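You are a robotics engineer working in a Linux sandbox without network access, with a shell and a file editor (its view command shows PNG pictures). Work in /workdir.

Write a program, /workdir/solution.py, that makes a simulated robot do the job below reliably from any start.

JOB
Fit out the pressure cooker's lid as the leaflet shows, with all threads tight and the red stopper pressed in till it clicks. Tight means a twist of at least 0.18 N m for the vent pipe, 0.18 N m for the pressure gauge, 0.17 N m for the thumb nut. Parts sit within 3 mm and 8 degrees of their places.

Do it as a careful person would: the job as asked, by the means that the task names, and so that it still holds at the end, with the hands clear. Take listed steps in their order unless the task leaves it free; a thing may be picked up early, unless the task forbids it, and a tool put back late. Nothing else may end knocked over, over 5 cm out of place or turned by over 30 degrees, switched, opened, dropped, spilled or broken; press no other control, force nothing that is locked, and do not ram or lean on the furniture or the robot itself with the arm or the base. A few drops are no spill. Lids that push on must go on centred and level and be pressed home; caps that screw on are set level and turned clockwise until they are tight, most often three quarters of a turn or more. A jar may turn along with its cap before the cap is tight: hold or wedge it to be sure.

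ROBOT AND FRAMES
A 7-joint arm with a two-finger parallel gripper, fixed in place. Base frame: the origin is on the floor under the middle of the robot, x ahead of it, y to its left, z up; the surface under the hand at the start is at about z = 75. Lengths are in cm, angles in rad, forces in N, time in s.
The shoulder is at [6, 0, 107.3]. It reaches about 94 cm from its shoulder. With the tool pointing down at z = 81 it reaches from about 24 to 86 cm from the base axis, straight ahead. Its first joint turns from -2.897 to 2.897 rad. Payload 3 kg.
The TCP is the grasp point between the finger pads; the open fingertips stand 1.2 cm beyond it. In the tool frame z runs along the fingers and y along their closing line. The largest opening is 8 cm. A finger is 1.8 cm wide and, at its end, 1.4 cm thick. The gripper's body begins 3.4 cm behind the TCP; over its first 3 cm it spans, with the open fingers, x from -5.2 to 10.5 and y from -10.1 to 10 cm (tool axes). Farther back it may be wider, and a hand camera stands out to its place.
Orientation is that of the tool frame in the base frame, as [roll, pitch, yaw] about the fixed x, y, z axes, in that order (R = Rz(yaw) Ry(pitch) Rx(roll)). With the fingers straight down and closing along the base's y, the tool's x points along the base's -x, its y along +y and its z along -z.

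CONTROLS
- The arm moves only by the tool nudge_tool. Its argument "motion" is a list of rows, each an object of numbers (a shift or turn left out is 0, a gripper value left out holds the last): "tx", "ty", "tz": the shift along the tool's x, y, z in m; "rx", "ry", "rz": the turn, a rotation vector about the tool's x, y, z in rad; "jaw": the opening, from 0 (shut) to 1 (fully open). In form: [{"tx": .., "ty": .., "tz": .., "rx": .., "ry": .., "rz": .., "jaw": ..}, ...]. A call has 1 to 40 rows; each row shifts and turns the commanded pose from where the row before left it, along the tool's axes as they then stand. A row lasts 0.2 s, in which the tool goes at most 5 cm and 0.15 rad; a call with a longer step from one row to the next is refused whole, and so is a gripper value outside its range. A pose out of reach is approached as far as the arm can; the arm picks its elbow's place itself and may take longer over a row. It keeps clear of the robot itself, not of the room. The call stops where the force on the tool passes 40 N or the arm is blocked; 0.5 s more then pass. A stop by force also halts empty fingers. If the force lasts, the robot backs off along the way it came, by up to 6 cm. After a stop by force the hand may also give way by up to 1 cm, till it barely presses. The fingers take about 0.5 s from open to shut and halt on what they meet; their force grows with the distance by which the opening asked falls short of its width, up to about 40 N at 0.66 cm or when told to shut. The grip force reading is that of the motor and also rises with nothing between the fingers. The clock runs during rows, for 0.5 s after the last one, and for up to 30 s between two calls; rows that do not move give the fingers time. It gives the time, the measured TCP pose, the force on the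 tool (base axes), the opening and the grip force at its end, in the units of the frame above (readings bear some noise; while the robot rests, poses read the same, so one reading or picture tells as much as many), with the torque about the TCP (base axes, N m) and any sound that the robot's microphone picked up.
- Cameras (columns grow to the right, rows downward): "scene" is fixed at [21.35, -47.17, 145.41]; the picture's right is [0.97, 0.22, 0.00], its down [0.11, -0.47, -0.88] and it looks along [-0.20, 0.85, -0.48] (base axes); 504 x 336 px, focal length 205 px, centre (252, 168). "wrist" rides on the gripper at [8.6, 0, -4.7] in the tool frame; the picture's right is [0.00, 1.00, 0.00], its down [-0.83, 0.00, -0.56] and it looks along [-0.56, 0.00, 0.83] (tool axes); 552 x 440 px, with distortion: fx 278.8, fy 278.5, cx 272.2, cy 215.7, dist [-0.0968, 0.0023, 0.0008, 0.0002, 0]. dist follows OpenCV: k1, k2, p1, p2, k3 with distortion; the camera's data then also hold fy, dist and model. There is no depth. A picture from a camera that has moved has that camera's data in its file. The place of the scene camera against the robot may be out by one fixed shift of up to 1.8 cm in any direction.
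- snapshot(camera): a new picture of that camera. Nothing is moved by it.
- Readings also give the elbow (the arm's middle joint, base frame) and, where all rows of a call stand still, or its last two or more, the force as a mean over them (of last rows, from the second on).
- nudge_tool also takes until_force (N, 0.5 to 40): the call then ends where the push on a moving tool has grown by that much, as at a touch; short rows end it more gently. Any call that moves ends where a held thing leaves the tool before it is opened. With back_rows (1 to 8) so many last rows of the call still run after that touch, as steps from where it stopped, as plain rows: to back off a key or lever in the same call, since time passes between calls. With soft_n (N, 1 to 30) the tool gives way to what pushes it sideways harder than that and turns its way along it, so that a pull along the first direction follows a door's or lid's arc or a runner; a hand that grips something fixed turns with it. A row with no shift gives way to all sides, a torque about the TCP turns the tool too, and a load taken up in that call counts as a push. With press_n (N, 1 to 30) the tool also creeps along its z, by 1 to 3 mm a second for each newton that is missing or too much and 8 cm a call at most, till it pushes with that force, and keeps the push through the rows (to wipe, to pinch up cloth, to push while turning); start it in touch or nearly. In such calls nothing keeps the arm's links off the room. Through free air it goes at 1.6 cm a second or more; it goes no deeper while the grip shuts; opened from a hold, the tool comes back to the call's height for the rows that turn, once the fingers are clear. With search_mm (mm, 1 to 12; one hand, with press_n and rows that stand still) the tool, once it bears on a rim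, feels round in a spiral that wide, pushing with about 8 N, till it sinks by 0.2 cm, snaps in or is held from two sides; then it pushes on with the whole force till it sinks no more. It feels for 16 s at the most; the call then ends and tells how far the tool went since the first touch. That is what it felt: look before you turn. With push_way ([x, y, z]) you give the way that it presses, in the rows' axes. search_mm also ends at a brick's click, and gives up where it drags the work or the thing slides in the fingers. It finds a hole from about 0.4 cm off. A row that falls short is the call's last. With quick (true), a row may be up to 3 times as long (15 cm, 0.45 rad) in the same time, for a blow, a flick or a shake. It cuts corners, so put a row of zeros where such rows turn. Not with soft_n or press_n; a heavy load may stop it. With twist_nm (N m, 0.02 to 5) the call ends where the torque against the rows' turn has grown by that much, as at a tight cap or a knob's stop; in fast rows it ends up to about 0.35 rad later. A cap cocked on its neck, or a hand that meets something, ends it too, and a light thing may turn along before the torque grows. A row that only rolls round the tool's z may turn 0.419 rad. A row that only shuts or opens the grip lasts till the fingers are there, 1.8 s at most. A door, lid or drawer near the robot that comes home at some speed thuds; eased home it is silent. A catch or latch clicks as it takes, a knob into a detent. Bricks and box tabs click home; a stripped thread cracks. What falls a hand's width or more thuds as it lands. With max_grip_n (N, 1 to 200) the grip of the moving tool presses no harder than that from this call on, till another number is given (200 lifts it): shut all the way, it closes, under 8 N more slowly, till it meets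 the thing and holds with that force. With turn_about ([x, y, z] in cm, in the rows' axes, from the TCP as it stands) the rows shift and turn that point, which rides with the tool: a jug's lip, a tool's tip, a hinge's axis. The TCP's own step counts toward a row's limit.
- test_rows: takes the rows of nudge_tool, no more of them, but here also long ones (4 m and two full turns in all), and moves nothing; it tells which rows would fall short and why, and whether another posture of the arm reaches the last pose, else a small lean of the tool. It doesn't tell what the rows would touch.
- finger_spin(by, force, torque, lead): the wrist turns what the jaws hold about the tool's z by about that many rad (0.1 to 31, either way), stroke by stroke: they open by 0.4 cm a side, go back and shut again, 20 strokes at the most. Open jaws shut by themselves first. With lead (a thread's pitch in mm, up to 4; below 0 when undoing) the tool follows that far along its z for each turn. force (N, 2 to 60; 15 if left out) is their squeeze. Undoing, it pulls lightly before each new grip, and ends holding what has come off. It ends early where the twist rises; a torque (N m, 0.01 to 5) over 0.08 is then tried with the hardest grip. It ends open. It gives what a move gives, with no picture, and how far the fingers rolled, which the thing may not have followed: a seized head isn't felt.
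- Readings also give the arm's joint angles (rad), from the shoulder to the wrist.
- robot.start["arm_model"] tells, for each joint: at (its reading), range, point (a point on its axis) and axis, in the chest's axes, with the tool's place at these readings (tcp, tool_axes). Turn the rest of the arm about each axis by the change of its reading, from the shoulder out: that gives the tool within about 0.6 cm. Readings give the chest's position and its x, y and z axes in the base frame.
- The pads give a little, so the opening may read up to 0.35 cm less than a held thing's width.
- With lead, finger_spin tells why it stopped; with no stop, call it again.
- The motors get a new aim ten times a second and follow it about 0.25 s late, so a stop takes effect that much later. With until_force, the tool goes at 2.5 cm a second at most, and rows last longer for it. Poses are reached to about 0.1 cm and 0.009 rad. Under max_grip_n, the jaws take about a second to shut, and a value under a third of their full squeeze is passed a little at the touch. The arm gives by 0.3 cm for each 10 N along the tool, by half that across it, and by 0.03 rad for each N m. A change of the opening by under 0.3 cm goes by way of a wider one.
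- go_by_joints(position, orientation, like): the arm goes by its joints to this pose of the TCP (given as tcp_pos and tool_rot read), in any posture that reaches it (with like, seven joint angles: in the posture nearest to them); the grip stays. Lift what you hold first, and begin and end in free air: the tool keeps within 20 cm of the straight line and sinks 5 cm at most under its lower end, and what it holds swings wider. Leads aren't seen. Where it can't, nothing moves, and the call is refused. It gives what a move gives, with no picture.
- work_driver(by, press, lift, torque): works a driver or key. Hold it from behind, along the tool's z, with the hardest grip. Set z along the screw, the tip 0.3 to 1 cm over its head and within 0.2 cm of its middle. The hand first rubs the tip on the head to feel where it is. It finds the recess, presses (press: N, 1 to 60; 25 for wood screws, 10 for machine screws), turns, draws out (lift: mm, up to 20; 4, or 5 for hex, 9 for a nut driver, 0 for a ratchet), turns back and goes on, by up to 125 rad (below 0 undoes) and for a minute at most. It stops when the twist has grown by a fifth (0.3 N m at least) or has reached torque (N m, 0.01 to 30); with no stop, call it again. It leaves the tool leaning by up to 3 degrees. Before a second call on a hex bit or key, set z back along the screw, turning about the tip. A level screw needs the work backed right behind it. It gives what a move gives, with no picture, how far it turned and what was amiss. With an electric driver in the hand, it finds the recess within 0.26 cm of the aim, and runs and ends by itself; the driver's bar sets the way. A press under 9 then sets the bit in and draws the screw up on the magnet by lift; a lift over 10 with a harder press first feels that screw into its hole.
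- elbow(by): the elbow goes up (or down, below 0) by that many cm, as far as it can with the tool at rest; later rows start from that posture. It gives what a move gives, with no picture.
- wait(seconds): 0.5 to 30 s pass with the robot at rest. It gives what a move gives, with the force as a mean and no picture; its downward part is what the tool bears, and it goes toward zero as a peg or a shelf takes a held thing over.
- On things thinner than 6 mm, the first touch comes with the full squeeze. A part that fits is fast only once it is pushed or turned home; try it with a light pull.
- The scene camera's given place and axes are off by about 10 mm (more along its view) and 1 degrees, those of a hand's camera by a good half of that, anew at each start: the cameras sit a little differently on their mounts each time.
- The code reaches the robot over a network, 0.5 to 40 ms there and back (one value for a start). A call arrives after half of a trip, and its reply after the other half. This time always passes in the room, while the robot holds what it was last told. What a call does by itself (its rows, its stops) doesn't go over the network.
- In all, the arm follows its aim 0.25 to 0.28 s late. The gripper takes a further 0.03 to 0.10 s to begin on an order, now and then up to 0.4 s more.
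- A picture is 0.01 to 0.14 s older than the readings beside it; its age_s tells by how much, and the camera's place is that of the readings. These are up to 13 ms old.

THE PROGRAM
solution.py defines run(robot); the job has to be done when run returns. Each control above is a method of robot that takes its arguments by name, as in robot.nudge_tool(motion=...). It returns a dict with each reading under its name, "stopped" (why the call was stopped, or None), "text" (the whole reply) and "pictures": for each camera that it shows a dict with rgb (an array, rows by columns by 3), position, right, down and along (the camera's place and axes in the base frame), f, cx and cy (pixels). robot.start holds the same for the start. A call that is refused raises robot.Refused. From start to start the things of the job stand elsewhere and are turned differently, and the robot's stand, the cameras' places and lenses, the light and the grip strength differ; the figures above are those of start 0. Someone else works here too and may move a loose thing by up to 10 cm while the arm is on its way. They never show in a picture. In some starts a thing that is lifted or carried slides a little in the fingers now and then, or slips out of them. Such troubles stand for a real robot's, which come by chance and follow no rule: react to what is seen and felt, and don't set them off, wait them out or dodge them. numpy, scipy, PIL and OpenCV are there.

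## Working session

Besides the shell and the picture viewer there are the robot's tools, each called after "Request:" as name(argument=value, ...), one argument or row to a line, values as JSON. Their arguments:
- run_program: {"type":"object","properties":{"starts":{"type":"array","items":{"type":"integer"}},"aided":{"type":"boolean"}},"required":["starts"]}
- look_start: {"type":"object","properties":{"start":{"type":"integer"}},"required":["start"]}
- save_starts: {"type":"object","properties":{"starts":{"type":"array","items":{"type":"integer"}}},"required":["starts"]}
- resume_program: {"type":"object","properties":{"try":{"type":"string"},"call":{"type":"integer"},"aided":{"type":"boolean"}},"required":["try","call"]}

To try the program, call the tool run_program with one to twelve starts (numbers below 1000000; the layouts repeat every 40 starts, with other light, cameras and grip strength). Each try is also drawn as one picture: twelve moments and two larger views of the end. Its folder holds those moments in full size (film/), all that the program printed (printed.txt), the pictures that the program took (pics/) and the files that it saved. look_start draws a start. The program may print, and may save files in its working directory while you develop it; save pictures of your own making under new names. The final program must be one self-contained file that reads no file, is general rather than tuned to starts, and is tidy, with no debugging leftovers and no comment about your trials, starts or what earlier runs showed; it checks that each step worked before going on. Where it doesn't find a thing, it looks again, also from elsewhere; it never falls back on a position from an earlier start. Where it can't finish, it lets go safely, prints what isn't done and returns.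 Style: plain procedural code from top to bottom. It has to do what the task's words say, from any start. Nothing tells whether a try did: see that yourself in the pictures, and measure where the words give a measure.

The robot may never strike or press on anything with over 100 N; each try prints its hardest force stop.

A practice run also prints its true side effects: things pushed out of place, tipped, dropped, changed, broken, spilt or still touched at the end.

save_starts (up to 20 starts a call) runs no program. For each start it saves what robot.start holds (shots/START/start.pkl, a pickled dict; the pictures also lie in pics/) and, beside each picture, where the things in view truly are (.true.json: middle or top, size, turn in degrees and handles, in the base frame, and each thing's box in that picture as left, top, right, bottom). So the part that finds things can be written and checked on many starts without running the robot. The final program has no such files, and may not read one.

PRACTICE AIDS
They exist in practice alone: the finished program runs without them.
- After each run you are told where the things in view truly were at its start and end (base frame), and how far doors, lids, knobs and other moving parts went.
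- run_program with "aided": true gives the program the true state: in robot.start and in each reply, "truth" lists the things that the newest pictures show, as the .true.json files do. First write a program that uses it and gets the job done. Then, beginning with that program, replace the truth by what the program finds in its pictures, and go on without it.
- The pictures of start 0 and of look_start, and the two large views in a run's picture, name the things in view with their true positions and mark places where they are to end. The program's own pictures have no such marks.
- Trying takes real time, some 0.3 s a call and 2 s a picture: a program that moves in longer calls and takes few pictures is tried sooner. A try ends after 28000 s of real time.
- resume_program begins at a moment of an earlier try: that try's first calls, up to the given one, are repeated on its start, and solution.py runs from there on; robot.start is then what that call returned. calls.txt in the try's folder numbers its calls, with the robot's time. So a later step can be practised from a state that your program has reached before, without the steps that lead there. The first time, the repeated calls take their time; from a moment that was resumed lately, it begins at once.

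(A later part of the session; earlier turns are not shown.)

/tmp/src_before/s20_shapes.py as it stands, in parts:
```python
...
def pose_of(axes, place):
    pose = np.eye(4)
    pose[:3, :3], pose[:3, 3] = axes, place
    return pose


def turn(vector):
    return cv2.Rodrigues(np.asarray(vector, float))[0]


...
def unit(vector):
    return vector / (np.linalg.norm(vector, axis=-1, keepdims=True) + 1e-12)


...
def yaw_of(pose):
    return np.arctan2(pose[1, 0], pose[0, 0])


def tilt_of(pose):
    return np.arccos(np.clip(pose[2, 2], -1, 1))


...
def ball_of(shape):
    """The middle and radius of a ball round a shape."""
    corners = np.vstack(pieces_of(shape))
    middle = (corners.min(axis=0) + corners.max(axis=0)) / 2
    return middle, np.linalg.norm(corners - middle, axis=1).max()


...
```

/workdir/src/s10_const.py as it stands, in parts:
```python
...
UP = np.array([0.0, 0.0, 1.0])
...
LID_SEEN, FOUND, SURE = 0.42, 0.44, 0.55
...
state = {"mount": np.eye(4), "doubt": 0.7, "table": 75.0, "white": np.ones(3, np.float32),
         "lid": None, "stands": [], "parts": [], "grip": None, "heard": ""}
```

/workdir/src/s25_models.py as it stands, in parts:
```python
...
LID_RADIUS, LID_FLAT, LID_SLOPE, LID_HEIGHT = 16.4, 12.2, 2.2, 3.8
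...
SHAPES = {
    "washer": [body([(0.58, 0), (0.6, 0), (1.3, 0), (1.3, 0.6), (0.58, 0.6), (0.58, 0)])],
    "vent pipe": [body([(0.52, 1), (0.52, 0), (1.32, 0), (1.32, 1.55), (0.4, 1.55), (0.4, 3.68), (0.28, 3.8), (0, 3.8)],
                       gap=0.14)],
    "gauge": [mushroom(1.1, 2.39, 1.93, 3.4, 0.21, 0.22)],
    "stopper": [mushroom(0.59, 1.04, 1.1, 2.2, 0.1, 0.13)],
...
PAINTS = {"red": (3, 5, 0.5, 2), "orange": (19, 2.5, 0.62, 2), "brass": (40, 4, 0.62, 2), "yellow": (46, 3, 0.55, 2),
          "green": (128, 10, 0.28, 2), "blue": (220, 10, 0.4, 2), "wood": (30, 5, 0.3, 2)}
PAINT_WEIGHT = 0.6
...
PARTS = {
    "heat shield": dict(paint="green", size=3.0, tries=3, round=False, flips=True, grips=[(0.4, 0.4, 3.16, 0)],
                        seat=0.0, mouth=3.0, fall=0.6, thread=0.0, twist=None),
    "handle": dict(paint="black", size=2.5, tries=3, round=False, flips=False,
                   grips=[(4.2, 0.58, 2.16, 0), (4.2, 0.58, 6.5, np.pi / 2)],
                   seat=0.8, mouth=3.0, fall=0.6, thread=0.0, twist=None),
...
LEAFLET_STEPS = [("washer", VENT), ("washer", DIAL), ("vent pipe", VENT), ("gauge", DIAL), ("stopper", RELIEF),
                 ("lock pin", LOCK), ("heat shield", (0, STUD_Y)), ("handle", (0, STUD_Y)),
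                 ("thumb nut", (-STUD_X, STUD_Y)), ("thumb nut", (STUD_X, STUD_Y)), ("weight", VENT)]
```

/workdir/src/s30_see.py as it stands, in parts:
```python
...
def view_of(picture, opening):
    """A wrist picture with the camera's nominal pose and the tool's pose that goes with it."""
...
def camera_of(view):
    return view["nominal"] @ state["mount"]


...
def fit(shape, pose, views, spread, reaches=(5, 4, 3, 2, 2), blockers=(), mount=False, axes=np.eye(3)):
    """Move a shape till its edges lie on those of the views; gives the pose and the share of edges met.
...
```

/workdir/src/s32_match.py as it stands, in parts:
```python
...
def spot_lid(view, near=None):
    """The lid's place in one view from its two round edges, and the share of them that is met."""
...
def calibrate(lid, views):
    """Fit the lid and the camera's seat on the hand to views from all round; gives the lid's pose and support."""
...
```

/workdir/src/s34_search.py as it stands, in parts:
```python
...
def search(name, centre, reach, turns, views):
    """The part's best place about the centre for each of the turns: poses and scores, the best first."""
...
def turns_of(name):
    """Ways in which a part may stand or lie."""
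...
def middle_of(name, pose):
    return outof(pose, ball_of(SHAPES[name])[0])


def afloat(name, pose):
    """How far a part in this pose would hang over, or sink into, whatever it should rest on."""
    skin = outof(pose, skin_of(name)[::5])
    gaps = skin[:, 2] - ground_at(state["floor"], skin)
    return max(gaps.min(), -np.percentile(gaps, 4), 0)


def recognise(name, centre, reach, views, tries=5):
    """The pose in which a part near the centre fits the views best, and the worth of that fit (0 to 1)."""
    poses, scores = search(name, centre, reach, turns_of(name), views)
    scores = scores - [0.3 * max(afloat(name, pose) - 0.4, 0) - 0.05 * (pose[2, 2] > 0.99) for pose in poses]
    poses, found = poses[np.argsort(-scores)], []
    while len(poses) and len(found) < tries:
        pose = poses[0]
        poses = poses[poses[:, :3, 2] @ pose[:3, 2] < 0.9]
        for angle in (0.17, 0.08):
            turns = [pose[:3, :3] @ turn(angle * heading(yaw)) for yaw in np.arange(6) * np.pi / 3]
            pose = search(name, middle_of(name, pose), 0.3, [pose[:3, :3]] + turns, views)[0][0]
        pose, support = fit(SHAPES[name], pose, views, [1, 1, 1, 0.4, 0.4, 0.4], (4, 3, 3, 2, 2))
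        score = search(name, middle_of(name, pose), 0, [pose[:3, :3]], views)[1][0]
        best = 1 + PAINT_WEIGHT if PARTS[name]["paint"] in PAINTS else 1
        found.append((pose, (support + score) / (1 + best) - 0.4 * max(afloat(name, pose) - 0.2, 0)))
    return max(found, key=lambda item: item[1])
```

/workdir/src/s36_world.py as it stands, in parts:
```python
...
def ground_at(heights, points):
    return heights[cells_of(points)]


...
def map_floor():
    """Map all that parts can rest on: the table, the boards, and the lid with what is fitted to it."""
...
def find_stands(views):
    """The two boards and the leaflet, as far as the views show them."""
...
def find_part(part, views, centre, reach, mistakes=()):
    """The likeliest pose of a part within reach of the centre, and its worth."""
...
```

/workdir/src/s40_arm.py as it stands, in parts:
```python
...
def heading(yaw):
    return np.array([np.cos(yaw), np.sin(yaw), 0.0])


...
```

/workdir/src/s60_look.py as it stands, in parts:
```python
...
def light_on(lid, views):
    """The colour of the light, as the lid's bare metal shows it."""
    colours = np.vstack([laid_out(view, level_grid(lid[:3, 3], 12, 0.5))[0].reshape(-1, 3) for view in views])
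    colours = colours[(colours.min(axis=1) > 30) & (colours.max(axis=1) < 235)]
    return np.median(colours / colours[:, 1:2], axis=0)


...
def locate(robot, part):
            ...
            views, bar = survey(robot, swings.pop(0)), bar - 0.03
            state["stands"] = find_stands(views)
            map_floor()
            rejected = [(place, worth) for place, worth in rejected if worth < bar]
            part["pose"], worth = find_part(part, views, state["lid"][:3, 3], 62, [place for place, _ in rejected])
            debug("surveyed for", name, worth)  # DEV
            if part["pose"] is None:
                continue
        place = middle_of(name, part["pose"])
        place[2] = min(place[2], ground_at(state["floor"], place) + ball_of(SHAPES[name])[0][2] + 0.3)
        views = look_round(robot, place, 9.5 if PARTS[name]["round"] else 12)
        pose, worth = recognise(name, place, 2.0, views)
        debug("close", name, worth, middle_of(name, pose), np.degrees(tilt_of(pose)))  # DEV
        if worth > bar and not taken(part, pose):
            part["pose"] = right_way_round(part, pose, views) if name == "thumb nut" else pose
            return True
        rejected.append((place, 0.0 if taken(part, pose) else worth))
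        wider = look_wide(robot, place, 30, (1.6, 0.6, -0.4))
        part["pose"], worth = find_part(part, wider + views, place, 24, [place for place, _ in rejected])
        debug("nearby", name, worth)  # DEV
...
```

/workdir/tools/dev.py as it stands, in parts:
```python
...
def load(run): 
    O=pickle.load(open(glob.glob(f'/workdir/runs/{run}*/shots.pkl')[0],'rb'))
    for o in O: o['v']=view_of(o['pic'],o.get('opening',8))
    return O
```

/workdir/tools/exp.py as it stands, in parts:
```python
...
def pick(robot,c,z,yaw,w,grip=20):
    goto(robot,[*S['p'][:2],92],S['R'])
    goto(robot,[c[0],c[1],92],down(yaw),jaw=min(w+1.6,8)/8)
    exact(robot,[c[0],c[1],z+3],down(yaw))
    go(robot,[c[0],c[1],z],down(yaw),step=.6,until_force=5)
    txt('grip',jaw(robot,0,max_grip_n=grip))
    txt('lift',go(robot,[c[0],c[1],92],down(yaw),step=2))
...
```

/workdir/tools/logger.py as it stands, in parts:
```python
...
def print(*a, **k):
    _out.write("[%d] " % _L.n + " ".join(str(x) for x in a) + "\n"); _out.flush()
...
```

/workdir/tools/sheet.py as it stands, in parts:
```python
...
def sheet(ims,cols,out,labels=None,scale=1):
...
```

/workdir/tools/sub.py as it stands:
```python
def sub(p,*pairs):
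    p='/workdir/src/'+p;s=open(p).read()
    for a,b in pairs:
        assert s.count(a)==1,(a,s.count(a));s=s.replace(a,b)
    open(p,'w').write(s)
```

Request:
run_program(
  starts=[201,202,203,204,205,206,207,208,209,210,211,212],
)

```text
start 201: the program ran to its end; ended at 1243 s after 714 calls; force stops 0; side effects: none; picture: runs/024_start201/film.png
truly, at the start (base frame, cm): cooker lid middle [35.3, 43.3, 78.4], turned -47.0 degrees; fibre washer middle [6.1, 61.8, 77.0], turned -46.0 degrees; fibre washer middle [12.3, 55.3, 77.0], turned -46.0 degrees; valve weight middle [2.7, 65.5, 77.3], turned -124.0 degrees; lock pin middle [24.0, 76.7, 77.4], turned -12.0 degrees; heat shield middle [61.2, 18.2, 77.2], turned -44.0 degrees; lid handle middle [69.4, 23.5, 78.3], turned -88.0 degrees; vent pipe middle [-3.3, 58.3, 76.9], turned -132.0 degrees; pressure gauge middle [16.4, 64.3, 77.5], turned -165.0 degrees; safety stopper middle [18.5, 84.0, 75.9], turned 128.0 degrees; thumb nut middle [54.0, 30.9, 75.7], turned 143.0 degrees; thumb nut middle [50.7, 4.3, 75.7], turned 91.0 degrees; valve board middle [17.1, 66.1, 76.5], turned -46.0 degrees
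truly, at the end (base frame, cm): cooker lid middle [35.2, 43.3, 78.4], turned -47.0 degrees; valve weight middle [35.3, 51.8, 83.3], turned -152.0 degrees; lock pin middle [33.3, 34.8, 80.5], turned 31.0 degrees; heat shield middle [34.4, 42.7, 79.2], turned -47.0 degrees; lid handle middle [34.4, 42.7, 82.1], turned -47.0 degrees; vent pipe middle [35.2, 51.8, 81.7], turned -65.0 degrees; pressure gauge middle [43.6, 42.7, 81.5], turned -131.0 degrees; safety stopper middle [26.5, 42.1, 80.0], turned 115.0 degrees; thumb nut middle [30.2, 47.2, 81.2], turned 153.0 degrees; thumb nut middle [38.6, 38.1, 81.2], turned -168.0 degrees; valve board middle [17.1, 66.1, 76.5], turned -46.0 degrees; cooker lid leaflet middle [68.1, 64.5, 88.3], turned -37.0 degrees; handle board middle [63.3, 20.4, 76.5], turned -44.0 degrees
Done: all parts are seated, the threads are tight and the stopper is home.

start 202: the program ran to its end; ended at 1185 s after 711 calls; force stops 0; side effects: none; picture: runs/024_start202/film.png
truly, at the start (base frame, cm): cooker lid middle [45.8, 32.4, 78.4], turned -45.0 degrees; fibre washer middle [16.3, 50.2, 77.0], turned -45.0 degrees; fibre washer middle [22.6, 43.8, 77.0], turned -45.0 degrees; valve weight middle [21.7, 64.8, 77.0], turned 78.0 degrees; lock pin middle [43.2, 62.7, 76.6], turned 51.0 degrees; heat shield middle [69.7, 10.9, 77.2], turned -33.0 degrees; lid handle middle [78.3, 14.9, 78.3], turned 121.0 degrees; vent pipe middle [15.2, 56.8, 77.7], turned -165.0 degrees; pressure gauge middle [38.8, 56.6, 77.5], turned 44.0 degrees; safety stopper middle [29.1, 46.0, 76.9], turned -28.0 degrees; thumb nut middle [68.7, 23.8, 76.5], turned 90.0 degrees; thumb nut middle [64.9, -1.0, 76.2], turned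 -132.0 degrees; handle board middle [71.3, 13.4, 76.5], turned -33.0 degrees
truly, at the end (base frame, cm): cooker lid middle [45.3, 32.4, 78.4], turned -45.0 degrees; valve weight middle [45.0, 40.8, 83.3], turned 36.0 degrees; lock pin middle [43.8, 23.7, 80.5], turned 94.0 degrees; heat shield middle [44.5, 31.6, 79.2], turned 135.0 degrees; lid handle middle [44.6, 31.6, 82.1], turned 135.0 degrees; vent pipe middle [45.0, 40.8, 81.7], turned -132.0 degrees; pressure gauge middle [53.8, 32.1, 81.5], turned 96.0 degrees; safety stopper middle [36.7, 30.8, 80.0], turned -46.0 degrees; thumb nut middle [49.0, 27.3, 81.2], turned -176.0 degrees; thumb nut middle [40.2, 36.0, 81.2], turned 140.0 degrees; valve board middle [27.2, 54.8, 76.5], turned -45.0 degrees; cooker lid leaflet middle [65.0, 63.7, 88.3], turned -34.0 degrees; handle board middle [71.3, 13.4, 76.5], turned -33.0 degrees
Done: all parts are seated, the threads are tight and the stopper is home.

start 203: the program ran to its end; ended at 1091 s after 612 calls; force stops 0; side effects: none; picture: runs/024_start203/film.png
truly, at the start (base frame, cm): cooker lid middle [41.4, 47.7, 78.4], turned -45.0 degrees; fibre washer middle [10.3, 65.1, 77.0], turned -47.0 degrees; fibre washer middle [16.4, 58.5, 77.0], turned -47.0 degrees; valve weight middle [14.3, 77.5, 77.0], turned -168.0 degrees; lock pin middle [24.2, 81.7, 77.4], turned -123.0 degrees; heat shield middle [59.5, 25.0, 77.2], turned -44.0 degrees; lid handle middle [65.7, 31.5, 78.3], turned -44.0 degrees; vent pipe middle [20.0, 69.5, 77.7], turned 119.0 degrees; pressure gauge middle [-0.2, 65.6, 76.7], turned 162.0 degrees; safety stopper middle [10.5, 71.0, 76.9], turned 120.0 degrees; thumb nut middle [42.5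, 19.2, 75.7], turned 6.0 degrees; thumb nut middle [59.6, 8.6, 75.7], turned 107.0 degrees; handle board middle [61.6, 27.2, 76.5], turned -44.0 degrees
truly, at the end (base frame, cm): cooker lid middle [41.3, 47.7, 78.4], turned -45.0 degrees; fibre washer middle [41.1, 56.1, 79.5], turned -72.0 degrees; valve weight middle [41.0, 56.2, 83.3], turned 147.0 degrees; lock pin middle [39.8, 39.0, 80.5], turned -111.0 degrees; heat shield middle [40.6, 47.0, 79.2], turned -45.0 degrees; lid handle middle [40.7, 47.0, 82.1], turned -45.0 degrees; vent pipe middle [41.0, 56.1, 81.7], turned 168.0 degrees; pressure gauge middle [49.8, 47.4, 81.5], turned -180.0 degrees; safety stopper middle [32.7, 46.1, 80.0], turned 124.0 degrees; thumb nut middle [45.0, 42.6, 81.2], turned 84.0 degrees; thumb nut middle [36.2, 51.3, 81.2], turned 153.0 degrees; cooker lid leaflet middle [65.2, 69.9, 88.3], turned -56.0 degrees; handle board middle [61.6, 27.2, 76.5], turned -44.0 degrees; valve board middle [21.5, 69.3, 76.5], turned -47.0 degrees
Done: all parts are seated, the threads are tight and the stopper is home.

start 204: the program ran to its end; ended at 1234 s after 744 calls; force stops 0; side effects: none; picture: runs/024_start204/film.png
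truly, at the start (base frame, cm): cooker lid middle [50.1, 40.0, 78.4], turned -45.0 degrees; fibre washer middle [16.9, 59.0, 77.0], turned -40.0 degrees; fibre washer middle [23.7, 53.2, 77.0], turned -40.0 degrees; valve weight middle [15.0, 48.5, 76.5], turned -30.0 degrees; lock pin middle [28.6, 69.8, 77.4], turned 153.0 degrees; heat shield middle [67.5, 17.3, 77.2], turned -45.0 degrees; lid handle middle [72.2, 2.2, 77.5], turned 21.0 degrees; vent pipe middle [29.7, 52.3, 77.7], turned 93.0 degrees; pressure gauge middle [4.0, 61.7, 76.7], turned 25.0 degrees; safety stopper middle [31.7, 76.3, 76.9], turned -47.0 degrees; thumb nut middle [70.9, 31.5, 76.5], turned 7.0 degrees; thumb nut middle [38.9, 23.0, 75.7], turned -101.0 degrees
truly, at the end (base frame, cm): cooker lid middle [49.9, 39.8, 78.4], turned -45.0 degrees; fibre washer middle [49.6, 48.3, 79.5], turned -71.0 degrees; valve weight middle [49.6, 48.4, 83.3], turned -64.0 degrees; lock pin middle [48.4, 31.2, 80.5], turned 115.0 degrees; heat shield middle [49.2, 39.2, 79.2], turned -45.0 degrees; lid handle middle [49.2, 39.2, 82.1], turned 135.0 degrees; vent pipe middle [49.6, 48.3, 81.7], turned 142.0 degrees; pressure gauge middle [58.4, 39.5, 81.5], turned 36.0 degrees; safety stopper middle [41.3, 38.3, 80.0], turned -140.0 degrees; thumb nut middle [44.8, 43.5, 81.2], turned 54.0 degrees; thumb nut middle [53.6, 34.7, 81.2], turned -25.0 degrees; handle board middle [69.7, 19.4, 76.5], turned -45.0 degrees; cooker lid leaflet middle [70.0, 69.1, 88.3], turned -61.0 degrees; valve board middle [27.4, 64.6, 76.5], turned -40.0 degrees
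Done: all parts are seated, the threads are tight and the stopper is home.

start 205: the program ran to its end; ended at 1554 s after 889 calls; force stops 0; side effects: none; picture: runs/024_start205/film.png
truly, at the start (base frame, cm): cooker lid middle [46.3, 40.8, 78.4], turned -44.0 degrees; fibre washer middle [22.6, 50.9, 77.0], turned -45.0 degrees; valve weight middle [16.5, 70.0, 76.6], turned 42.0 degrees; heat shield middle [67.5, 17.3, 77.2], turned -45.0 degrees; lid handle middle [79.3, 18.0, 78.3], turned 153.0 degrees; pressure gauge middle [43.4, 76.8, 76.7], turned -62.0 degrees; safety stopper middle [20.5, 42.9, 76.1], turned -157.0 degrees; thumb nut middle [71.0, 1.5, 75.7], turned -170.0 degrees; thumb nut middle [64.1, 29.3, 76.1], turned -17.0 degrees
truly, at the end (base frame, cm): cooker lid middle [46.0, 40.9, 78.4], turned -46.0 degrees; fibre washer middle [45.7, 49.3, 79.5], turned -85.0 degrees; valve weight middle [45.8, 49.3, 83.3], turned 79.0 degrees; lock pin middle [44.4, 32.3, 80.5], turned 146.0 degrees; heat shield middle [45.3, 40.2, 79.2], turned -46.0 degrees; lid handle middle [45.2, 40.2, 82.1], turned 134.0 degrees; vent pipe middle [45.8, 49.4, 81.7], turned 89.0 degrees; pressure gauge middle [54.4, 40.5, 81.5], turned 29.0 degrees; safety stopper middle [37.3, 39.4, 80.0], turned -159.0 degrees; thumb nut middle [49.6, 35.8, 81.2], turned 1.0 degrees; thumb nut middle [40.9, 44.6, 81.2], turned -43.0 degrees; valve board middle [27.2, 61.9, 76.5], turned -45.0 degrees; cooker lid leaflet middle [74.3, 63.5, 88.3], turned -60.0 degrees; handle board middle [69.7, 19.4, 76.5], turned -45.0 degrees
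Done: all parts are seated, the threads are tight and the stopper is home.

start 206: the program ran to its end; ended at 1196 s after 697 calls; force stops 0; side effects: none; picture: runs/024_start206/film.png
truly, at the start (base frame, cm): cooker lid middle [58.9, 35.2, 78.4], turned -45.0 degrees; fibre washer middle [26.9, 53.7, 77.0], turned -45.0 degrees; fibre washer middle [33.2, 47.4, 77.0], turned -45.0 degrees; valve weight middle [33.7, 52.9, 77.3], turned 44.0 degrees; lock pin middle [24.6, 44.4, 76.6], turned -51.0 degrees; heat shield middle [79.2, 13.3, 77.2], turned -45.0 degrees; lid handle middle [81.5, -1.1, 78.1], turned 136.0 degrees; vent pipe middle [21.7, 55.5, 77.7], turned -151.0 degrees; pressure gauge middle [50.9, 59.3, 77.5], turned -53.0 degrees; safety stopper middle [20.3, 62.1, 76.1], turned 110.0 degrees; thumb nut middle [62.3, 8.2, 75.7], turned -83.0 degrees; thumb nut middle [66.4, 3.5, 75.7], turned 43.0 degrees; valve board middle [37.8, 58.3, 76.5], turned -45.0 degrees
truly, at the end (base frame, cm): cooker lid middle [58.6, 35.1, 78.4], turned -45.0 degrees; valve weight middle [58.3, 43.6, 83.3], turned 27.0 degrees; lock pin middle [57.1, 26.5, 80.5], turned -99.0 degrees; heat shield middle [57.9, 34.5, 79.2], turned -45.0 degrees; lid handle middle [57.9, 34.4, 82.1], turned 135.0 degrees; vent pipe middle [58.3, 43.6, 81.7], turned -126.0 degrees; pressure gauge middle [67.1, 34.9, 81.5], turned 2.0 degrees; safety stopper middle [50.0, 33.6, 80.0], turned 66.0 degrees; thumb nut middle [53.5, 38.8, 81.2], turned 22.0 degrees; thumb nut middle [62.3, 30.1, 81.2], turned 145.0 degrees; handle board middle [81.3, 15.4, 76.5], turned -45.0 degrees; valve board middle [37.8, 58.3, 76.5], turned -45.0 degrees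; cooker lid leaflet middle [80.2, 67.0, 88.3], turned -39.0 degrees
truly, parts that move: meal box front wall turns from 90 (shut) to 0 (open) degrees: 0 at the start, 0 to 0 on the way, 0 at the end; meal box right front ear turns from 90 (shut) to 0 (open) degrees: -0 at the start, -0 to -0 on the way, -0 at the end
Done: all parts are seated, the threads are tight and the stopper is home.

start 207: the program ran to its end; ended at 1128 s after 624 calls; force stops 0; side effects: none; picture: runs/024_start207/film.png
truly, at the start (base frame, cm): cooker lid middle [41.0, 39.6, 78.4], turned -40.0 degrees; fibre washer middle [9.2, 57.3, 77.0], turned -45.0 degrees; fibre washer middle [15.6, 50.9, 77.0], turned -45.0 degrees; valve weight middle [20.1, 58.8, 77.3], turned -25.0 degrees; heat shield middle [60.5, 17.3, 77.2], turned -45.0 degrees; lid handle middle [71.1, 18.0, 78.3], turned -21.0 degrees; vent pipe middle [20.8, 68.6, 77.7], turned 161.0 degrees; pressure gauge middle [13.6, 72.5, 76.8], turned -68.0 degrees; safety stopper middle [3.3, 60.1, 76.1], turned 26.0 degrees; thumb nut middle [58.0, 26.6, 76.5], turned -153.0 degrees; thumb nut middle [52.5, 7.1, 76.1], turned 60.0 degrees; handle board middle [62.6, 19.4, 76.5], turned -45.0 degrees
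truly, at the end (base frame, cm): cooker lid middle [40.9, 39.8, 78.4], turned -40.0 degrees; fibre washer middle [39.9, 48.2, 79.5], turned -82.0 degrees; valve weight middle [40.0, 48.2, 83.3], turned -52.0 degrees; lock pin middle [40.1, 31.1, 80.5], turned -57.0 degrees; heat shield middle [40.3, 39.0, 79.2], turned -40.0 degrees; lid handle middle [40.3, 39.0, 82.1], turned -40.0 degrees; vent pipe middle [39.9, 48.2, 81.7], turned -153.0 degrees; pressure gauge middle [49.4, 40.2, 81.5], turned -60.0 degrees; safety stopper middle [32.4, 37.5, 80.0], turned -16.0 degrees; thumb nut middle [35.5, 43.0, 81.2], turned -66.0 degrees; thumb nut middle [45.0, 35.0, 81.2], turned 152.0 degrees; handle board middle [62.6, 19.4, 76.5], turned -45.0 degrees; valve board middle [20.2, 61.9, 76.5], turned -45.0 degrees; cooker lid leaflet middle [66.3, 65.8, 88.3], turned -65.0 degrees
Done: all parts are seated, the threads are tight and the stopper is home.

start 208: the program ran to its end; ended at 1326 s after 738 calls; force stops 0; side effects: none; picture: runs/024_start208/film.png
truly, at the start (base frame, cm): cooker lid middle [62.0, -4.9, 78.4], turned -88.0 degrees; fibre washer middle [52.0, 29.0, 77.0], turned -90.0 degrees; fibre washer middle [52.0, 20.0, 77.0], turned -90.0 degrees; valve weight middle [59.4, 41.1, 76.5], turned 149.0 degrees; lock pin middle [54.2, 38.9, 76.6], turned 148.0 degrees; heat shield middle [61.6, -35.8, 77.2], turned -92.0 degrees; lid handle middle [70.9, -31.3, 78.3], turned 132.0 degrees; vent pipe middle [46.5, 15.5, 77.2], turned -102.0 degrees; pressure gauge middle [46.0, 30.8, 76.7], turned -166.0 degrees; safety stopper middle [64.7, 24.0, 76.9], turned -54.0 degrees; thumb nut middle [74.5, -44.0, 76.5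], turned 56.0 degrees; thumb nut middle [49.6, -47.1, 76.1], turned 169.0 degrees; valve board middle [63.0, 24.5, 76.5], turned -90.0 degrees
truly, at the end (base frame, cm): cooker lid middle [61.9, -4.9, 78.4], turned -88.0 degrees; fibre washer middle [67.4, 1.4, 79.5], turned -155.0 degrees; valve weight middle [67.4, 1.5, 83.3], turned 114.0 degrees; lock pin middle [54.9, -10.2, 80.5], turned 101.0 degrees; heat shield middle [60.9, -5.0, 79.2], turned -88.0 degrees; lid handle middle [60.9, -5.0, 82.1], turned 92.0 degrees; vent pipe middle [67.4, 1.4, 81.7], turned 8.0 degrees; pressure gauge middle [67.9, -10.9, 81.5], turned -150.0 degrees; safety stopper middle [54.5, -0.2, 80.0], turned -75.0 degrees; thumb nut middle [60.7, 1.2, 81.2], turned 155.0 degrees; thumb nut middle [61.1, -11.2, 81.2], turned -55.0 degrees; valve board middle [63.0, 24.5, 76.5], turned -90.0 degrees; handle board middle [64.6, -35.9, 76.5], turned -92.0 degrees; cooker lid leaflet middle [98.9, -4.9, 88.3], turned -107.0 degrees
Done: all parts are seated, the threads are tight and the stopper is home.

start 209: the program ran to its end; ended at 1318 s after 744 calls; force stops 0; side effects: none; picture: runs/024_start209/film.png
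truly, at the start (base frame, cm): cooker lid middle [45.9, 43.7, 78.4], turned -43.0 degrees; fibre washer middle [12.6, 61.7, 77.0], turned -47.0 degrees; fibre washer middle [18.7, 55.2, 77.0], turned -47.0 degrees; valve weight middle [14.2, 67.1, 77.3], turned -138.0 degrees; lock pin middle [37.5, 69.4, 77.4], turned -70.0 degrees; heat shield middle [64.0, 20.9, 77.2], turned -45.0 degrees; lid handle middle [74.7, 21.8, 78.3], turned 158.0 degrees; pressure gauge middle [26.0, 70.2, 77.5], turned -140.0 degrees; safety stopper middle [32.1, 62.1, 76.9], turned 20.0 degrees; thumb nut middle [40.3, 20.9, 75.7], turned -133.0 degrees; thumb nut middle [74.4, 10.9, 75.7], turned 106.0 degrees; handle board middle [66.1, 23.0, 76.5], turned -45.0 degrees
truly, at the end (base frame, cm): cooker lid middle [45.3, 43.8, 78.4], turned -43.0 degrees; fibre washer middle [44.8, 52.2, 79.5], turned -66.0 degrees; valve weight middle [44.7, 52.3, 83.3], turned -162.0 degrees; lock pin middle [44.0, 35.1, 80.5], turned -34.0 degrees; heat shield middle [44.5, 43.0, 79.2], turned -44.0 degrees; lid handle middle [44.5, 43.1, 82.1], turned 137.0 degrees; vent pipe middle [44.8, 52.2, 81.7], turned -157.0 degrees; pressure gauge middle [53.8, 43.7, 81.5], turned -106.0 degrees; safety stopper middle [36.7, 42.0, 80.0], turned 11.0 degrees; thumb nut middle [40.1, 47.3, 81.2], turned -91.0 degrees; thumb nut middle [49.1, 38.8, 81.2], turned -146.0 degrees; handle board middle [66.1, 23.0, 76.5], turned -45.0 degrees; valve board middle [23.7, 66.0, 76.5], turned -47.0 degrees; cooker lid leaflet middle [64.4, 75.5, 88.3], turned -42.0 degrees
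Done: all parts are seated, the threads are tight and the stopper is home.

start 210: the program ran to its end; ended at 907 s after 510 calls; force stops 0; side effects: none; picture: runs/024_start210/film.png
truly, at the start (base frame, cm): cooker lid middle [51.8, 3.8, 78.4], turned -94.0 degrees; fibre washer middle [42.0, 39.0, 77.0], turned -90.0 degrees; fibre washer middle [42.0, 30.0, 77.0], turned -90.0 degrees; valve weight middle [35.1, 49.3, 76.5], turned -167.0 degrees; lock pin middle [71.5, 30.8, 76.6], turned -177.0 degrees; heat shield middle [50.0, -27.5, 77.2], turned -94.0 degrees; lid handle middle [36.1, -34.4, 77.5], turned -94.0 degrees; vent pipe middle [55.8, 51.5, 76.9], turned 74.0 degrees; pressure gauge middle [46.2, 50.2, 76.7], turned -25.0 degrees; safety stopper middle [35.0, 24.3, 76.1], turned -126.0 degrees; thumb nut middle [41.6, -18.6, 76.5], turned -29.0 degrees; thumb nut middle [55.0, -26.5, 76.5], turned -85.0 degrees; valve board middle [53.0, 34.5, 76.5], turned -90.0 degrees
truly, at the end (base frame, cm): cooker lid middle [51.7, 3.9, 78.4], turned -93.0 degrees; fibre washer middle [57.9, 9.8, 79.5], turned -97.0 degrees; valve weight middle [35.1, 49.3, 76.5], turned -167.0 degrees; lock pin middle [44.2, -0.7, 80.5], turned 177.0 degrees; heat shield middle [50.1, -14.1, 77.9], turned -92.0 degrees; lid handle middle [36.1, -34.4, 77.5], turned -94.0 degrees; vent pipe middle [57.9, 9.7, 81.7], turned 111.0 degrees; pressure gauge middle [57.1, -2.7, 81.5], turned -13.0 degrees; safety stopper middle [44.8, 9.3, 80.0], turned -159.0 degrees; thumb nut middle [41.6, -18.6, 76.5], turned -29.0 degrees; thumb nut middle [55.0, -26.5, 76.5], turned -85.0 degrees; valve board middle [53.0, 34.5, 76.5], turned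 -90.0 degrees; cooker lid leaflet middle [87.7, -5.0, 88.3], turned -74.0 degrees; handle board middle [53.0, -27.7, 76.5], turned -94.0 degrees
Not done: these parts are not seated and fast: heat shield, handle, thumb nut, thumb nut, weight.

start 211: the program ran to its end; ended at 1231 s after 704 calls; force stops 0; side effects: none; picture: runs/024_start211/film.png
truly, at the start (base frame, cm): cooker lid middle [37.8, 37.1, 78.4], turned -45.0 degrees; fibre washer middle [5.7, 53.7, 77.0], turned -45.0 degrees; fibre washer middle [12.0, 47.4, 77.0], turned -45.0 degrees; valve weight middle [29.6, 57.9, 77.3], turned 150.0 degrees; lock pin middle [17.0, 61.4, 77.4], turned -132.0 degrees; heat shield middle [59.4, 13.6, 77.2], turned -45.0 degrees; lid handle middle [73.1, 17.3, 78.3], turned 1.0 degrees; vent pipe middle [10.1, 67.9, 77.3], turned 76.0 degrees; pressure gauge middle [-4.9, 50.5, 76.7], turned -175.0 degrees; safety stopper middle [-0.1, 64.3, 76.1], turned 102.0 degrees; thumb nut middle [46.7, 2.3, 75.7], turned -167.0 degrees; thumb nut middle [44.5, 13.7, 76.2], turned 64.0 degrees; handle board middle [61.5, 15.7, 76.5], turned -45.0 degrees
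truly, at the end (base frame, cm): cooker lid middle [37.6, 37.5, 78.4], turned -46.0 degrees; valve weight middle [37.4, 45.9, 83.3], turned 138.0 degrees; lock pin middle [35.9, 28.9, 80.5], turned -170.0 degrees; heat shield middle [36.9, 36.8, 79.2], turned -46.0 degrees; lid handle middle [36.9, 36.9, 82.1], turned 134.0 degrees; vent pipe middle [37.4, 46.0, 81.7], turned 115.0 degrees; pressure gauge middle [46.1, 37.1, 81.5], turned -170.0 degrees; safety stopper middle [28.9, 36.0, 80.0], turned 66.0 degrees; thumb nut middle [41.2, 32.3, 81.2], turned -59.0 degrees; thumb nut middle [32.5, 41.2, 81.2], turned -1.0 degrees; cooker lid leaflet middle [58.9, 65.7, 88.3], turned -34.0 degrees; valve board middle [16.6, 58.3, 76.5], turned -45.0 degrees; handle board middle [61.5, 15.7, 76.5], turned -45.0 degrees
Done: all parts are seated, the threads are tight and the stopper is home.

start 212: the program ran to its end; ended at 1043 s after 600 calls; force stops 1, the hardest at 40 N; side effects: none; picture: runs/024_start212/film.png
truly, at the start (base frame, cm): cooker lid middle [44.8, 43.8, 78.4], turned -45.0 degrees; fibre washer middle [12.6, 61.7, 77.0], turned -46.0 degrees; fibre washer middle [18.8, 55.2, 77.0], turned -46.0 degrees; valve weight middle [33.8, 68.3, 77.3], turned 4.0 degrees; lock pin middle [26.4, 56.0, 77.4], turned -130.0 degrees; heat shield middle [66.4, 17.9, 77.2], turned -41.0 degrees; lid handle middle [72.3, 24.7, 78.3], turned -41.0 degrees; vent pipe middle [21.5, 77.0, 77.7], turned 20.0 degrees; pressure gauge middle [25.3, 63.8, 77.5], turned -64.0 degrees; safety stopper middle [16.1, 45.4, 76.1], turned 14.0 degrees; thumb nut middle [30.1, 31.0, 75.7], turned 59.0 degrees; thumb nut middle [60.1,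 11.4, 76.5], turned 17.0 degrees; valve board middle [23.6, 66.0, 76.5], turned -46.0 degrees
truly, at the end (base frame, cm): cooker lid middle [44.6, 43.8, 78.4], turned -45.0 degrees; fibre washer middle [44.4, 52.3, 79.5], turned -67.0 degrees; valve weight middle [44.4, 52.3, 83.3], turned -7.0 degrees; lock pin middle [43.0, 35.2, 80.5], turned -154.0 degrees; heat shield middle [43.9, 43.1, 79.2], turned -45.0 degrees; lid handle middle [43.9, 43.1, 82.1], turned -45.0 degrees; vent pipe middle [44.4, 52.3, 81.7], turned 66.0 degrees; pressure gauge middle [53.1, 43.4, 81.5], turned -31.0 degrees; safety stopper middle [36.0, 42.3, 80.0], turned -7.0 degrees; thumb nut middle [48.3, 38.7, 81.2], turned 147.0 degrees; thumb nut middle [39.6, 47.5, 81.2], turned 96.0 degrees; valve board middle [23.7, 66.1, 76.5], turned -46.0 degrees; cooker lid leaflet middle [74.1, 65.9, 88.3], turned -59.0 degrees; handle board middle [68.4, 20.2, 76.5], turned -41.0 degrees
Done: all parts are seated, the threads are tight and the stopper is home.
```

```bash
cd /workdir && cp solution.py v/final_a.py; cp -r runs/024_start210 runs/024_start212 data/; ls runs/024_start210 runs/024_start210/film; head -3 runs/024_start210/calls.txt | cut -c1-300; wc -l runs/024_start210/calls.txt; grep -n -i "left the tool\|40 N\|limit" runs/024_start21[02]/calls.txt | cut -c1-250 | head
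```

```text
runs/024_start210:
calls.txt
film
film.png
pics
printed.txt
solution.py

runs/024_start210/film:
00_0s.png
01_27s.png
02_72s.png
03_127s.png
04_166s.png
05_209s.png
06_291s.png
07_371s.png
08_469s.png
09_585s.png
10_807s.png
11_907s.png
1 3.5 s nudge_tool
2 4.5 s wait
3 4.6 s snapshot
510 runs/024_start210/calls.txt
```

View /workdir/runs/024_start210/film.png

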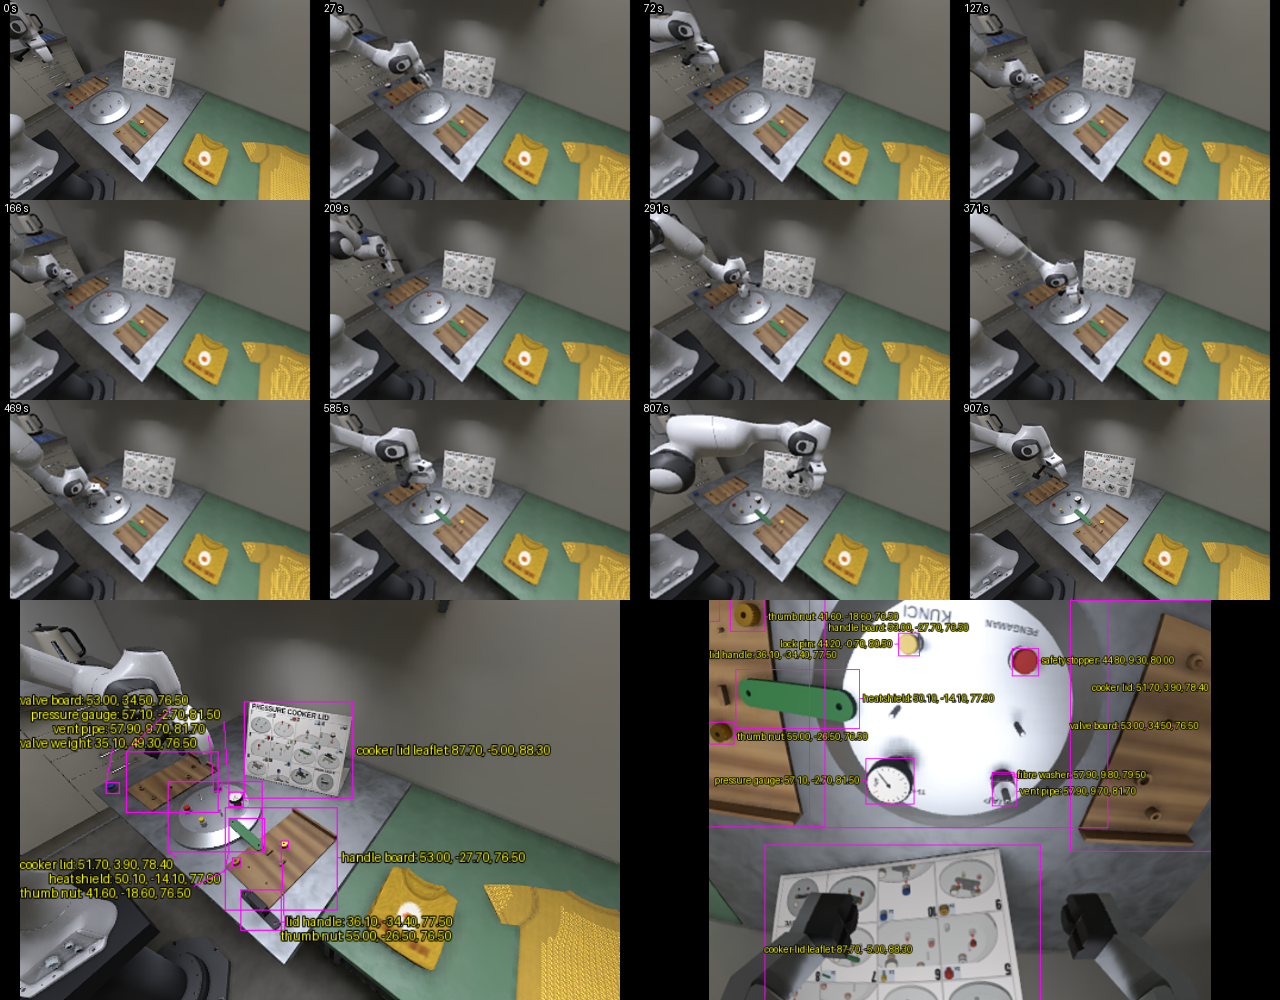

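```bash
cd /workdir && export OMP_NUM_THREADS=1 OPENBLAS_NUM_THREADS=1 && awk '$2>520 && $2<640 {printf "%s:%s:%s ",$1,$2,substr($4,1,4)}' data/024_start210/calls.txt | cut -c1-1500; echo; cat > tools/plain.py <<'EOF'
exec(open('/workdir/tools/surv.py').read())
def loadplain(run):
    C=[l.split() for l in open(run+'/calls.txt')]
    ns=[0]+[int(c[0]) for c in C if c[3]=='snapshot'];ts=[0]+[float(c[1]) for c in C if c[3]=='snapshot']
    V=[]
    for f,n,t in zip(sorted(glob.glob(f'{run}/pics/*_wrist.json')),ns,ts):
        p=json.load(open(f));p['rgb']=cv2.imread(f[:-4]+'png')[...,::-1].copy()
        v=view_of(p,8.0);v['rgb']=p['rgb'];v['n']=n;v['t']=t;V.append(v)
    state['shoulder']=np.array([6,0,107.31])
    state["parts"] = [{"name": name, "place": place, "pose": None, "seat": None, "tried": [], "turned": 0.0} for name, place in LEAFLET_STEPS]
    lid,s=spot_lid(V[0]);lid,s=calibrate(lid,V[1:7])
    state.update(lid=lid, table=lid[2, 3] - LID_HEIGHT, doubt=0.25, white=light_on(lid, V[1:7]))
    state['stands']=find_stands(V[7:18]);map_floor()
    return V
EOF
cat > /tmp/a.py <<'EOF'
exec(open('/workdir/tools/plain.py').read())
V=loadplain('/workdir/data/024_start210')
P=np.array([50.1,-14.1,77.9])
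W=[v for v in V if v['t']>545]
print([(v['n'],round(v['t']),round(np.linalg.norm(camera_of(v)[:3,3]-P))) for v in W])
sheet([v['rgb'] for v in W[:12]],4,'/workdir/v/s210.png',[f"{v['n']} {v['t']}" for v in W[:12]],scale=.65)
EOF
python /tmp/a.py
```

```text
278:520.7:nudg 279:521.7:wait 280:521.8:snap 281:524.9:nudg 282:526.0:wait 283:526.0:snap 284:529.6:nudg 285:530.6:wait 286:530.6:snap 287:533.8:nudg 288:534.6:elbo 289:535.6:wait 290:535.6:snap 291:538.8:nudg 292:540.0:elbo 293:541.0:wait 294:541.0:snap 295:551.1:nudg 296:552.1:wait 297:552.1:snap 298:554.8:nudg 299:556.3:nudg 300:558.1:nudg 301:561.0:nudg 302:562.7:wait 303:564.9:nudg 304:565.9:wait 305:565.9:snap 306:569.1:nudg 307:570.1:wait 308:570.1:snap 309:573.3:nudg 310:574.3:wait 311:574.3:snap 312:581.5:nudg 313:582.5:wait 314:582.5:snap 315:585.5:nudg 316:586.5:wait 317:586.5:snap 318:589.5:nudg 319:590.5:wait 320:590.5:snap 321:596.0:nudg 322:597.1:wait 323:597.1:snap 324:600.2:nudg 325:601.3:wait 326:601.3:snap 327:604.5:nudg 328:605.5:wait 329:605.5:snap 330:609.6:nudg 331:610.6:wait 332:610.6:snap 333:613.6:nudg 334:614.6:wait 335:614.6:snap 336:617.6:nudg 337:618.6:wait 338:618.6:snap 339:621.3:nudg 340:622.4:wait 341:622.4:snap 342:624.7:nudg 343:625.7:wait 344:625.8:snap 345:628.1:nudg 346:629.1:wait 347:629.2:snap 348:631.9:nudg 349:633.0:wait 350:633.0:snap 351:635.5:nudg 352:636.6:wait 353:636.6:snap 354:639.1:nudg 

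leaflet 0.51 [78.668 -7.635] -73.7
[(297, 552, 23), (305, 566, 18), (308, 570, 21), (311, 574, 25), (314, 582, 29), (317, 586, 31), (320, 590, 34), (323, 597, 16), (326, 601, 16), (329, 606, 16), (332, 611, 28), (335, 615, 28), (338, 619, 28), (341, 622, 37), (344, 626, 34), (347, 629, 40), (350, 633, 42), (353, 637, 37), (356, 640, 39), (359, 644, 47), (362, 648, 58), (365, 651, 71), (368, 655, 60), (371, 658, 48), (374, 676, 32), (377, 680, 41), (380, 684, 45), (383, 690, 50), (386, 694, 42), (389, 698, 35), (392, 708, 41), (395, 712, 34), (398, 715, 37), (401, 719, 39), (404, 723, 37), (407, 726, 42), (410, 730, 52), (413, 734, 64), (416, 737, 77), (419, 741, 65), (422, 744, 52), (425, 759, 32), (428, 763, 42), (431, 767, 46), (434, 773, 50), (437, 777, 43), (440, 781, 35), (443, 793, 35), (446, 796, 35), (449, 800, 43), (452, 803, 47), (455, 807, 38), (458, 811, 37), (461, 814, 42), (464, 818, 52), (467, 821, 65), (470, 825, 56), (473, 829, 44), (476, 848, 33), (479, 852, 42), (482, 856, 49), (485, 862, 52), (488, 866, 43), (491, 870, 37), (494, 875, 30), (497, 879, 39), (500, 884, 45), (503, 889, 51), (506, 893, 43), (509, 897, 35)]
```

View /workdir/v/s210.png

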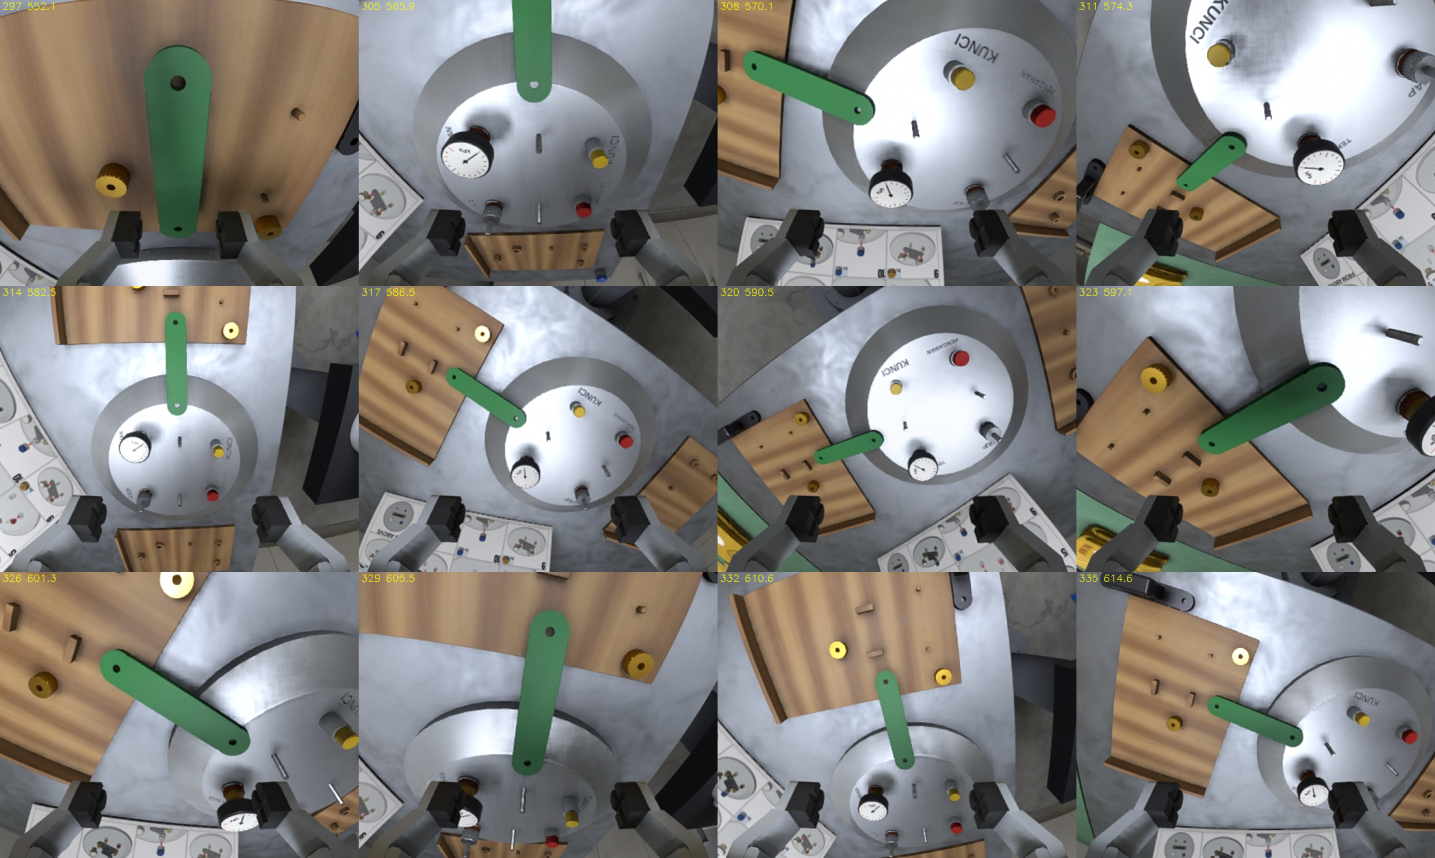

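```bash
cd /workdir && export OMP_NUM_THREADS=1 OPENBLAS_NUM_THREADS=1 && cat > /tmp/a.py <<'EOF'
exec(open('/workdir/tools/plain.py').read())
V=loadplain('/workdir/data/024_start210')
N={v['n']:v for v in V}
P=np.array([50.1,-14.1,77.9])
name='heat shield';part=state['parts'][6]
def rep(tag,pose,worth): print(tag,round(worth,2),middle_of(name,pose),'tilt',round(np.degrees(tilt_of(pose))),'yaw',round(np.degrees(yaw_of(pose))),'afloat',round(afloat(name,pose),2))
views=[N[k] for k in (314,317,320,305,308,311)]
pose,w=find_part(part,views,np.array([50.5,-8,78]),24);rep('find',pose,w)
place=middle_of(name,pose);place[2]=min(place[2],ground_at(state["floor"], place) + ball_of(SHAPES[name])[0][2] + 0.3);print(place)
close=[N[k] for k in (323,326,329)]
rep('close',*recognise(name,place,2.0,close))
rep('close at true height',*recognise(name,P,2.0,close))
ax=turn([0,0,np.radians(88)])@turn([0,-.22,0])
p,s=fit(SHAPES[name],pose_of(ax,P-ax@[0,0,.4]),close,[1,1,1,.4,.4,.4],(8,6,4,3,2,2));rep('true fit',p,s)
EOF
python /tmp/a.py
```

```text
leaflet 0.51 [78.668 -7.635] -73.7
find 0.64 [ 50.095 -14.127  77.864] tilt 13 yaw 88 afloat 0.36
[ 50.095 -14.127  75.658]
close 0.12 [ 51.656 -13.491  78.006] tilt 104 yaw 10 afloat 0
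close at true height 0.28 [ 49.238 -14.448  79.418] tilt 105 yaw 85 afloat 0
true fit 0.9 [ 50.071 -14.105  77.916] tilt 13 yaw 88 afloat 0.25
```

```bash
cd /workdir && export OMP_NUM_THREADS=1 OPENBLAS_NUM_THREADS=1 && cat > /tmp/e.py <<'EOF'
exec(open('tools/sub.py').read())
s=open('src/s34_search.py').read()
s=s[:s.index('def recognise(')]+'''def slanted(name, pose, views):
    """A long part's level pose, pitched, rolled and turned as fits the views best."""
    for axis, span in ((1, 0.6), (0, 0.6), (2, 0.12), (1, 0.24)):
        way = (pose[:3, 0], unit(np.cross(UP, pose[:3, 0])), UP)[axis]
        turns = [turn(angle * way) @ pose[:3, :3] for angle in np.linspace(-span, span, 9)]
        pose = search(name, middle_of(name, pose), 1.0, turns, views)[0][0]
    return pose


def sharpened(name, pose, views):
    """A part's pose made exact from a rough one, and the worth of its fit (0 to 1)."""
    for angle in (0.17, 0.08):
        turns = [pose[:3, :3] @ turn(angle * heading(yaw)) for yaw in np.arange(6) * np.pi / 3]
        pose = search(name, middle_of(name, pose), 0.3, [pose[:3, :3]] + turns, views)[0][0]
    pose, support = fit(SHAPES[name], pose, views, [1, 1, 1, 0.4, 0.4, 0.4], (4, 3, 3, 2, 2))
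    score = search(name, middle_of(name, pose), 0, [pose[:3, :3]], views)[1][0]
    best = 1 + PAINT_WEIGHT if PARTS[name]["paint"] in PAINTS else 1
    return pose, (support + score) / (1 + best) - 0.4 * max(afloat(name, pose) - 0.2, 0)


def unlike(poses, count):
    """The first few of the poses whose axes point different ways."""
    picks = []
    for pose in poses:
        if len(picks) < count and all(pose[:3, 2] @ pick[:3, 2] < 0.9 for pick in picks):
            picks.append(pose)
    return picks


def recognise(name, centre, reach, views, guesses=()):
    """The pose in which a part near the centre fits the views best, and the worth of that fit."""
    poses, scores = search(name, centre, reach, turns_of(name), views)
    scores = scores - [0.3 * max(afloat(name, pose) - 0.4, 0) - 0.05 * (pose[2, 2] > 0.99) for pose in poses]
    found = [sharpened(name, pose, views) for pose in [*unlike(poses[np.argsort(-scores)], 5), *guesses]]
    if not PARTS[name]["round"] and max(worth for _, worth in found) < SURE + 0.05:
        found += [sharpened(name, slanted(name, pose, views), views) for pose in unlike(poses, 5)]
    return max(found, key=lambda item: item[1])
'''
open('src/s34_search.py','w').write(s)
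sub('s60_look.py',('''        place = middle_of(name, part["pose"])
        place[2] = min(place[2], ground_at(state["floor"], place) + ball_of(SHAPES[name])[0][2] + 0.3)
''','''        place, resting = middle_of(name, part["pose"]), afloat(name, part["pose"]) < 0.8
        if not resting:
            place[2] = min(place[2], ground_at(state["floor"], place) + ball_of(SHAPES[name])[0][2] + 0.3)
'''),
('''recognise(name, place, 2.0, views)''','''recognise(name, place, 2.0, views, [part["pose"]] if resting else [])'''))
EOF
python /tmp/e.py; cat >> /tmp/a.py <<'EOF'
t=time.time();rep('guess',*recognise(name,middle_of(name,pose),2.0,close,[pose]));print(time.time()-t)
EOF
python /tmp/a.py; awk '$2>380' data/024_start212/calls.txt | head -0; cat data/024_start212/printed.txt | head; ls data/024_start212/film
```

```text
leaflet 0.51 [78.668 -7.635] -73.7
find 0.64 [ 50.095 -14.127  77.864] tilt 13 yaw 88 afloat 0.36
[ 50.095 -14.127  75.658]
close 0.76 [ 50.072 -14.105  77.915] tilt 13 yaw 88 afloat 0.25
close at true height 0.49 [ 50.106 -14.074  77.843] tilt 145 yaw 87 afloat 0.47
true fit 0.9 [ 50.071 -14.105  77.916] tilt 13 yaw 88 afloat 0.25
guess 0.76 [ 50.071 -14.105  77.916] tilt 13 yaw 88 afloat 0.25
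2.7300634384155273
Done: all parts are seated, the threads are tight and the stopper is home.
00_0s.png
01_42s.png
02_71s.png
03_146s.png
04_188s.png
05_271s.png
06_338s.png
07_470s.png
08_587s.png
09_803s.png
10_940s.png
11_1043s.png
```

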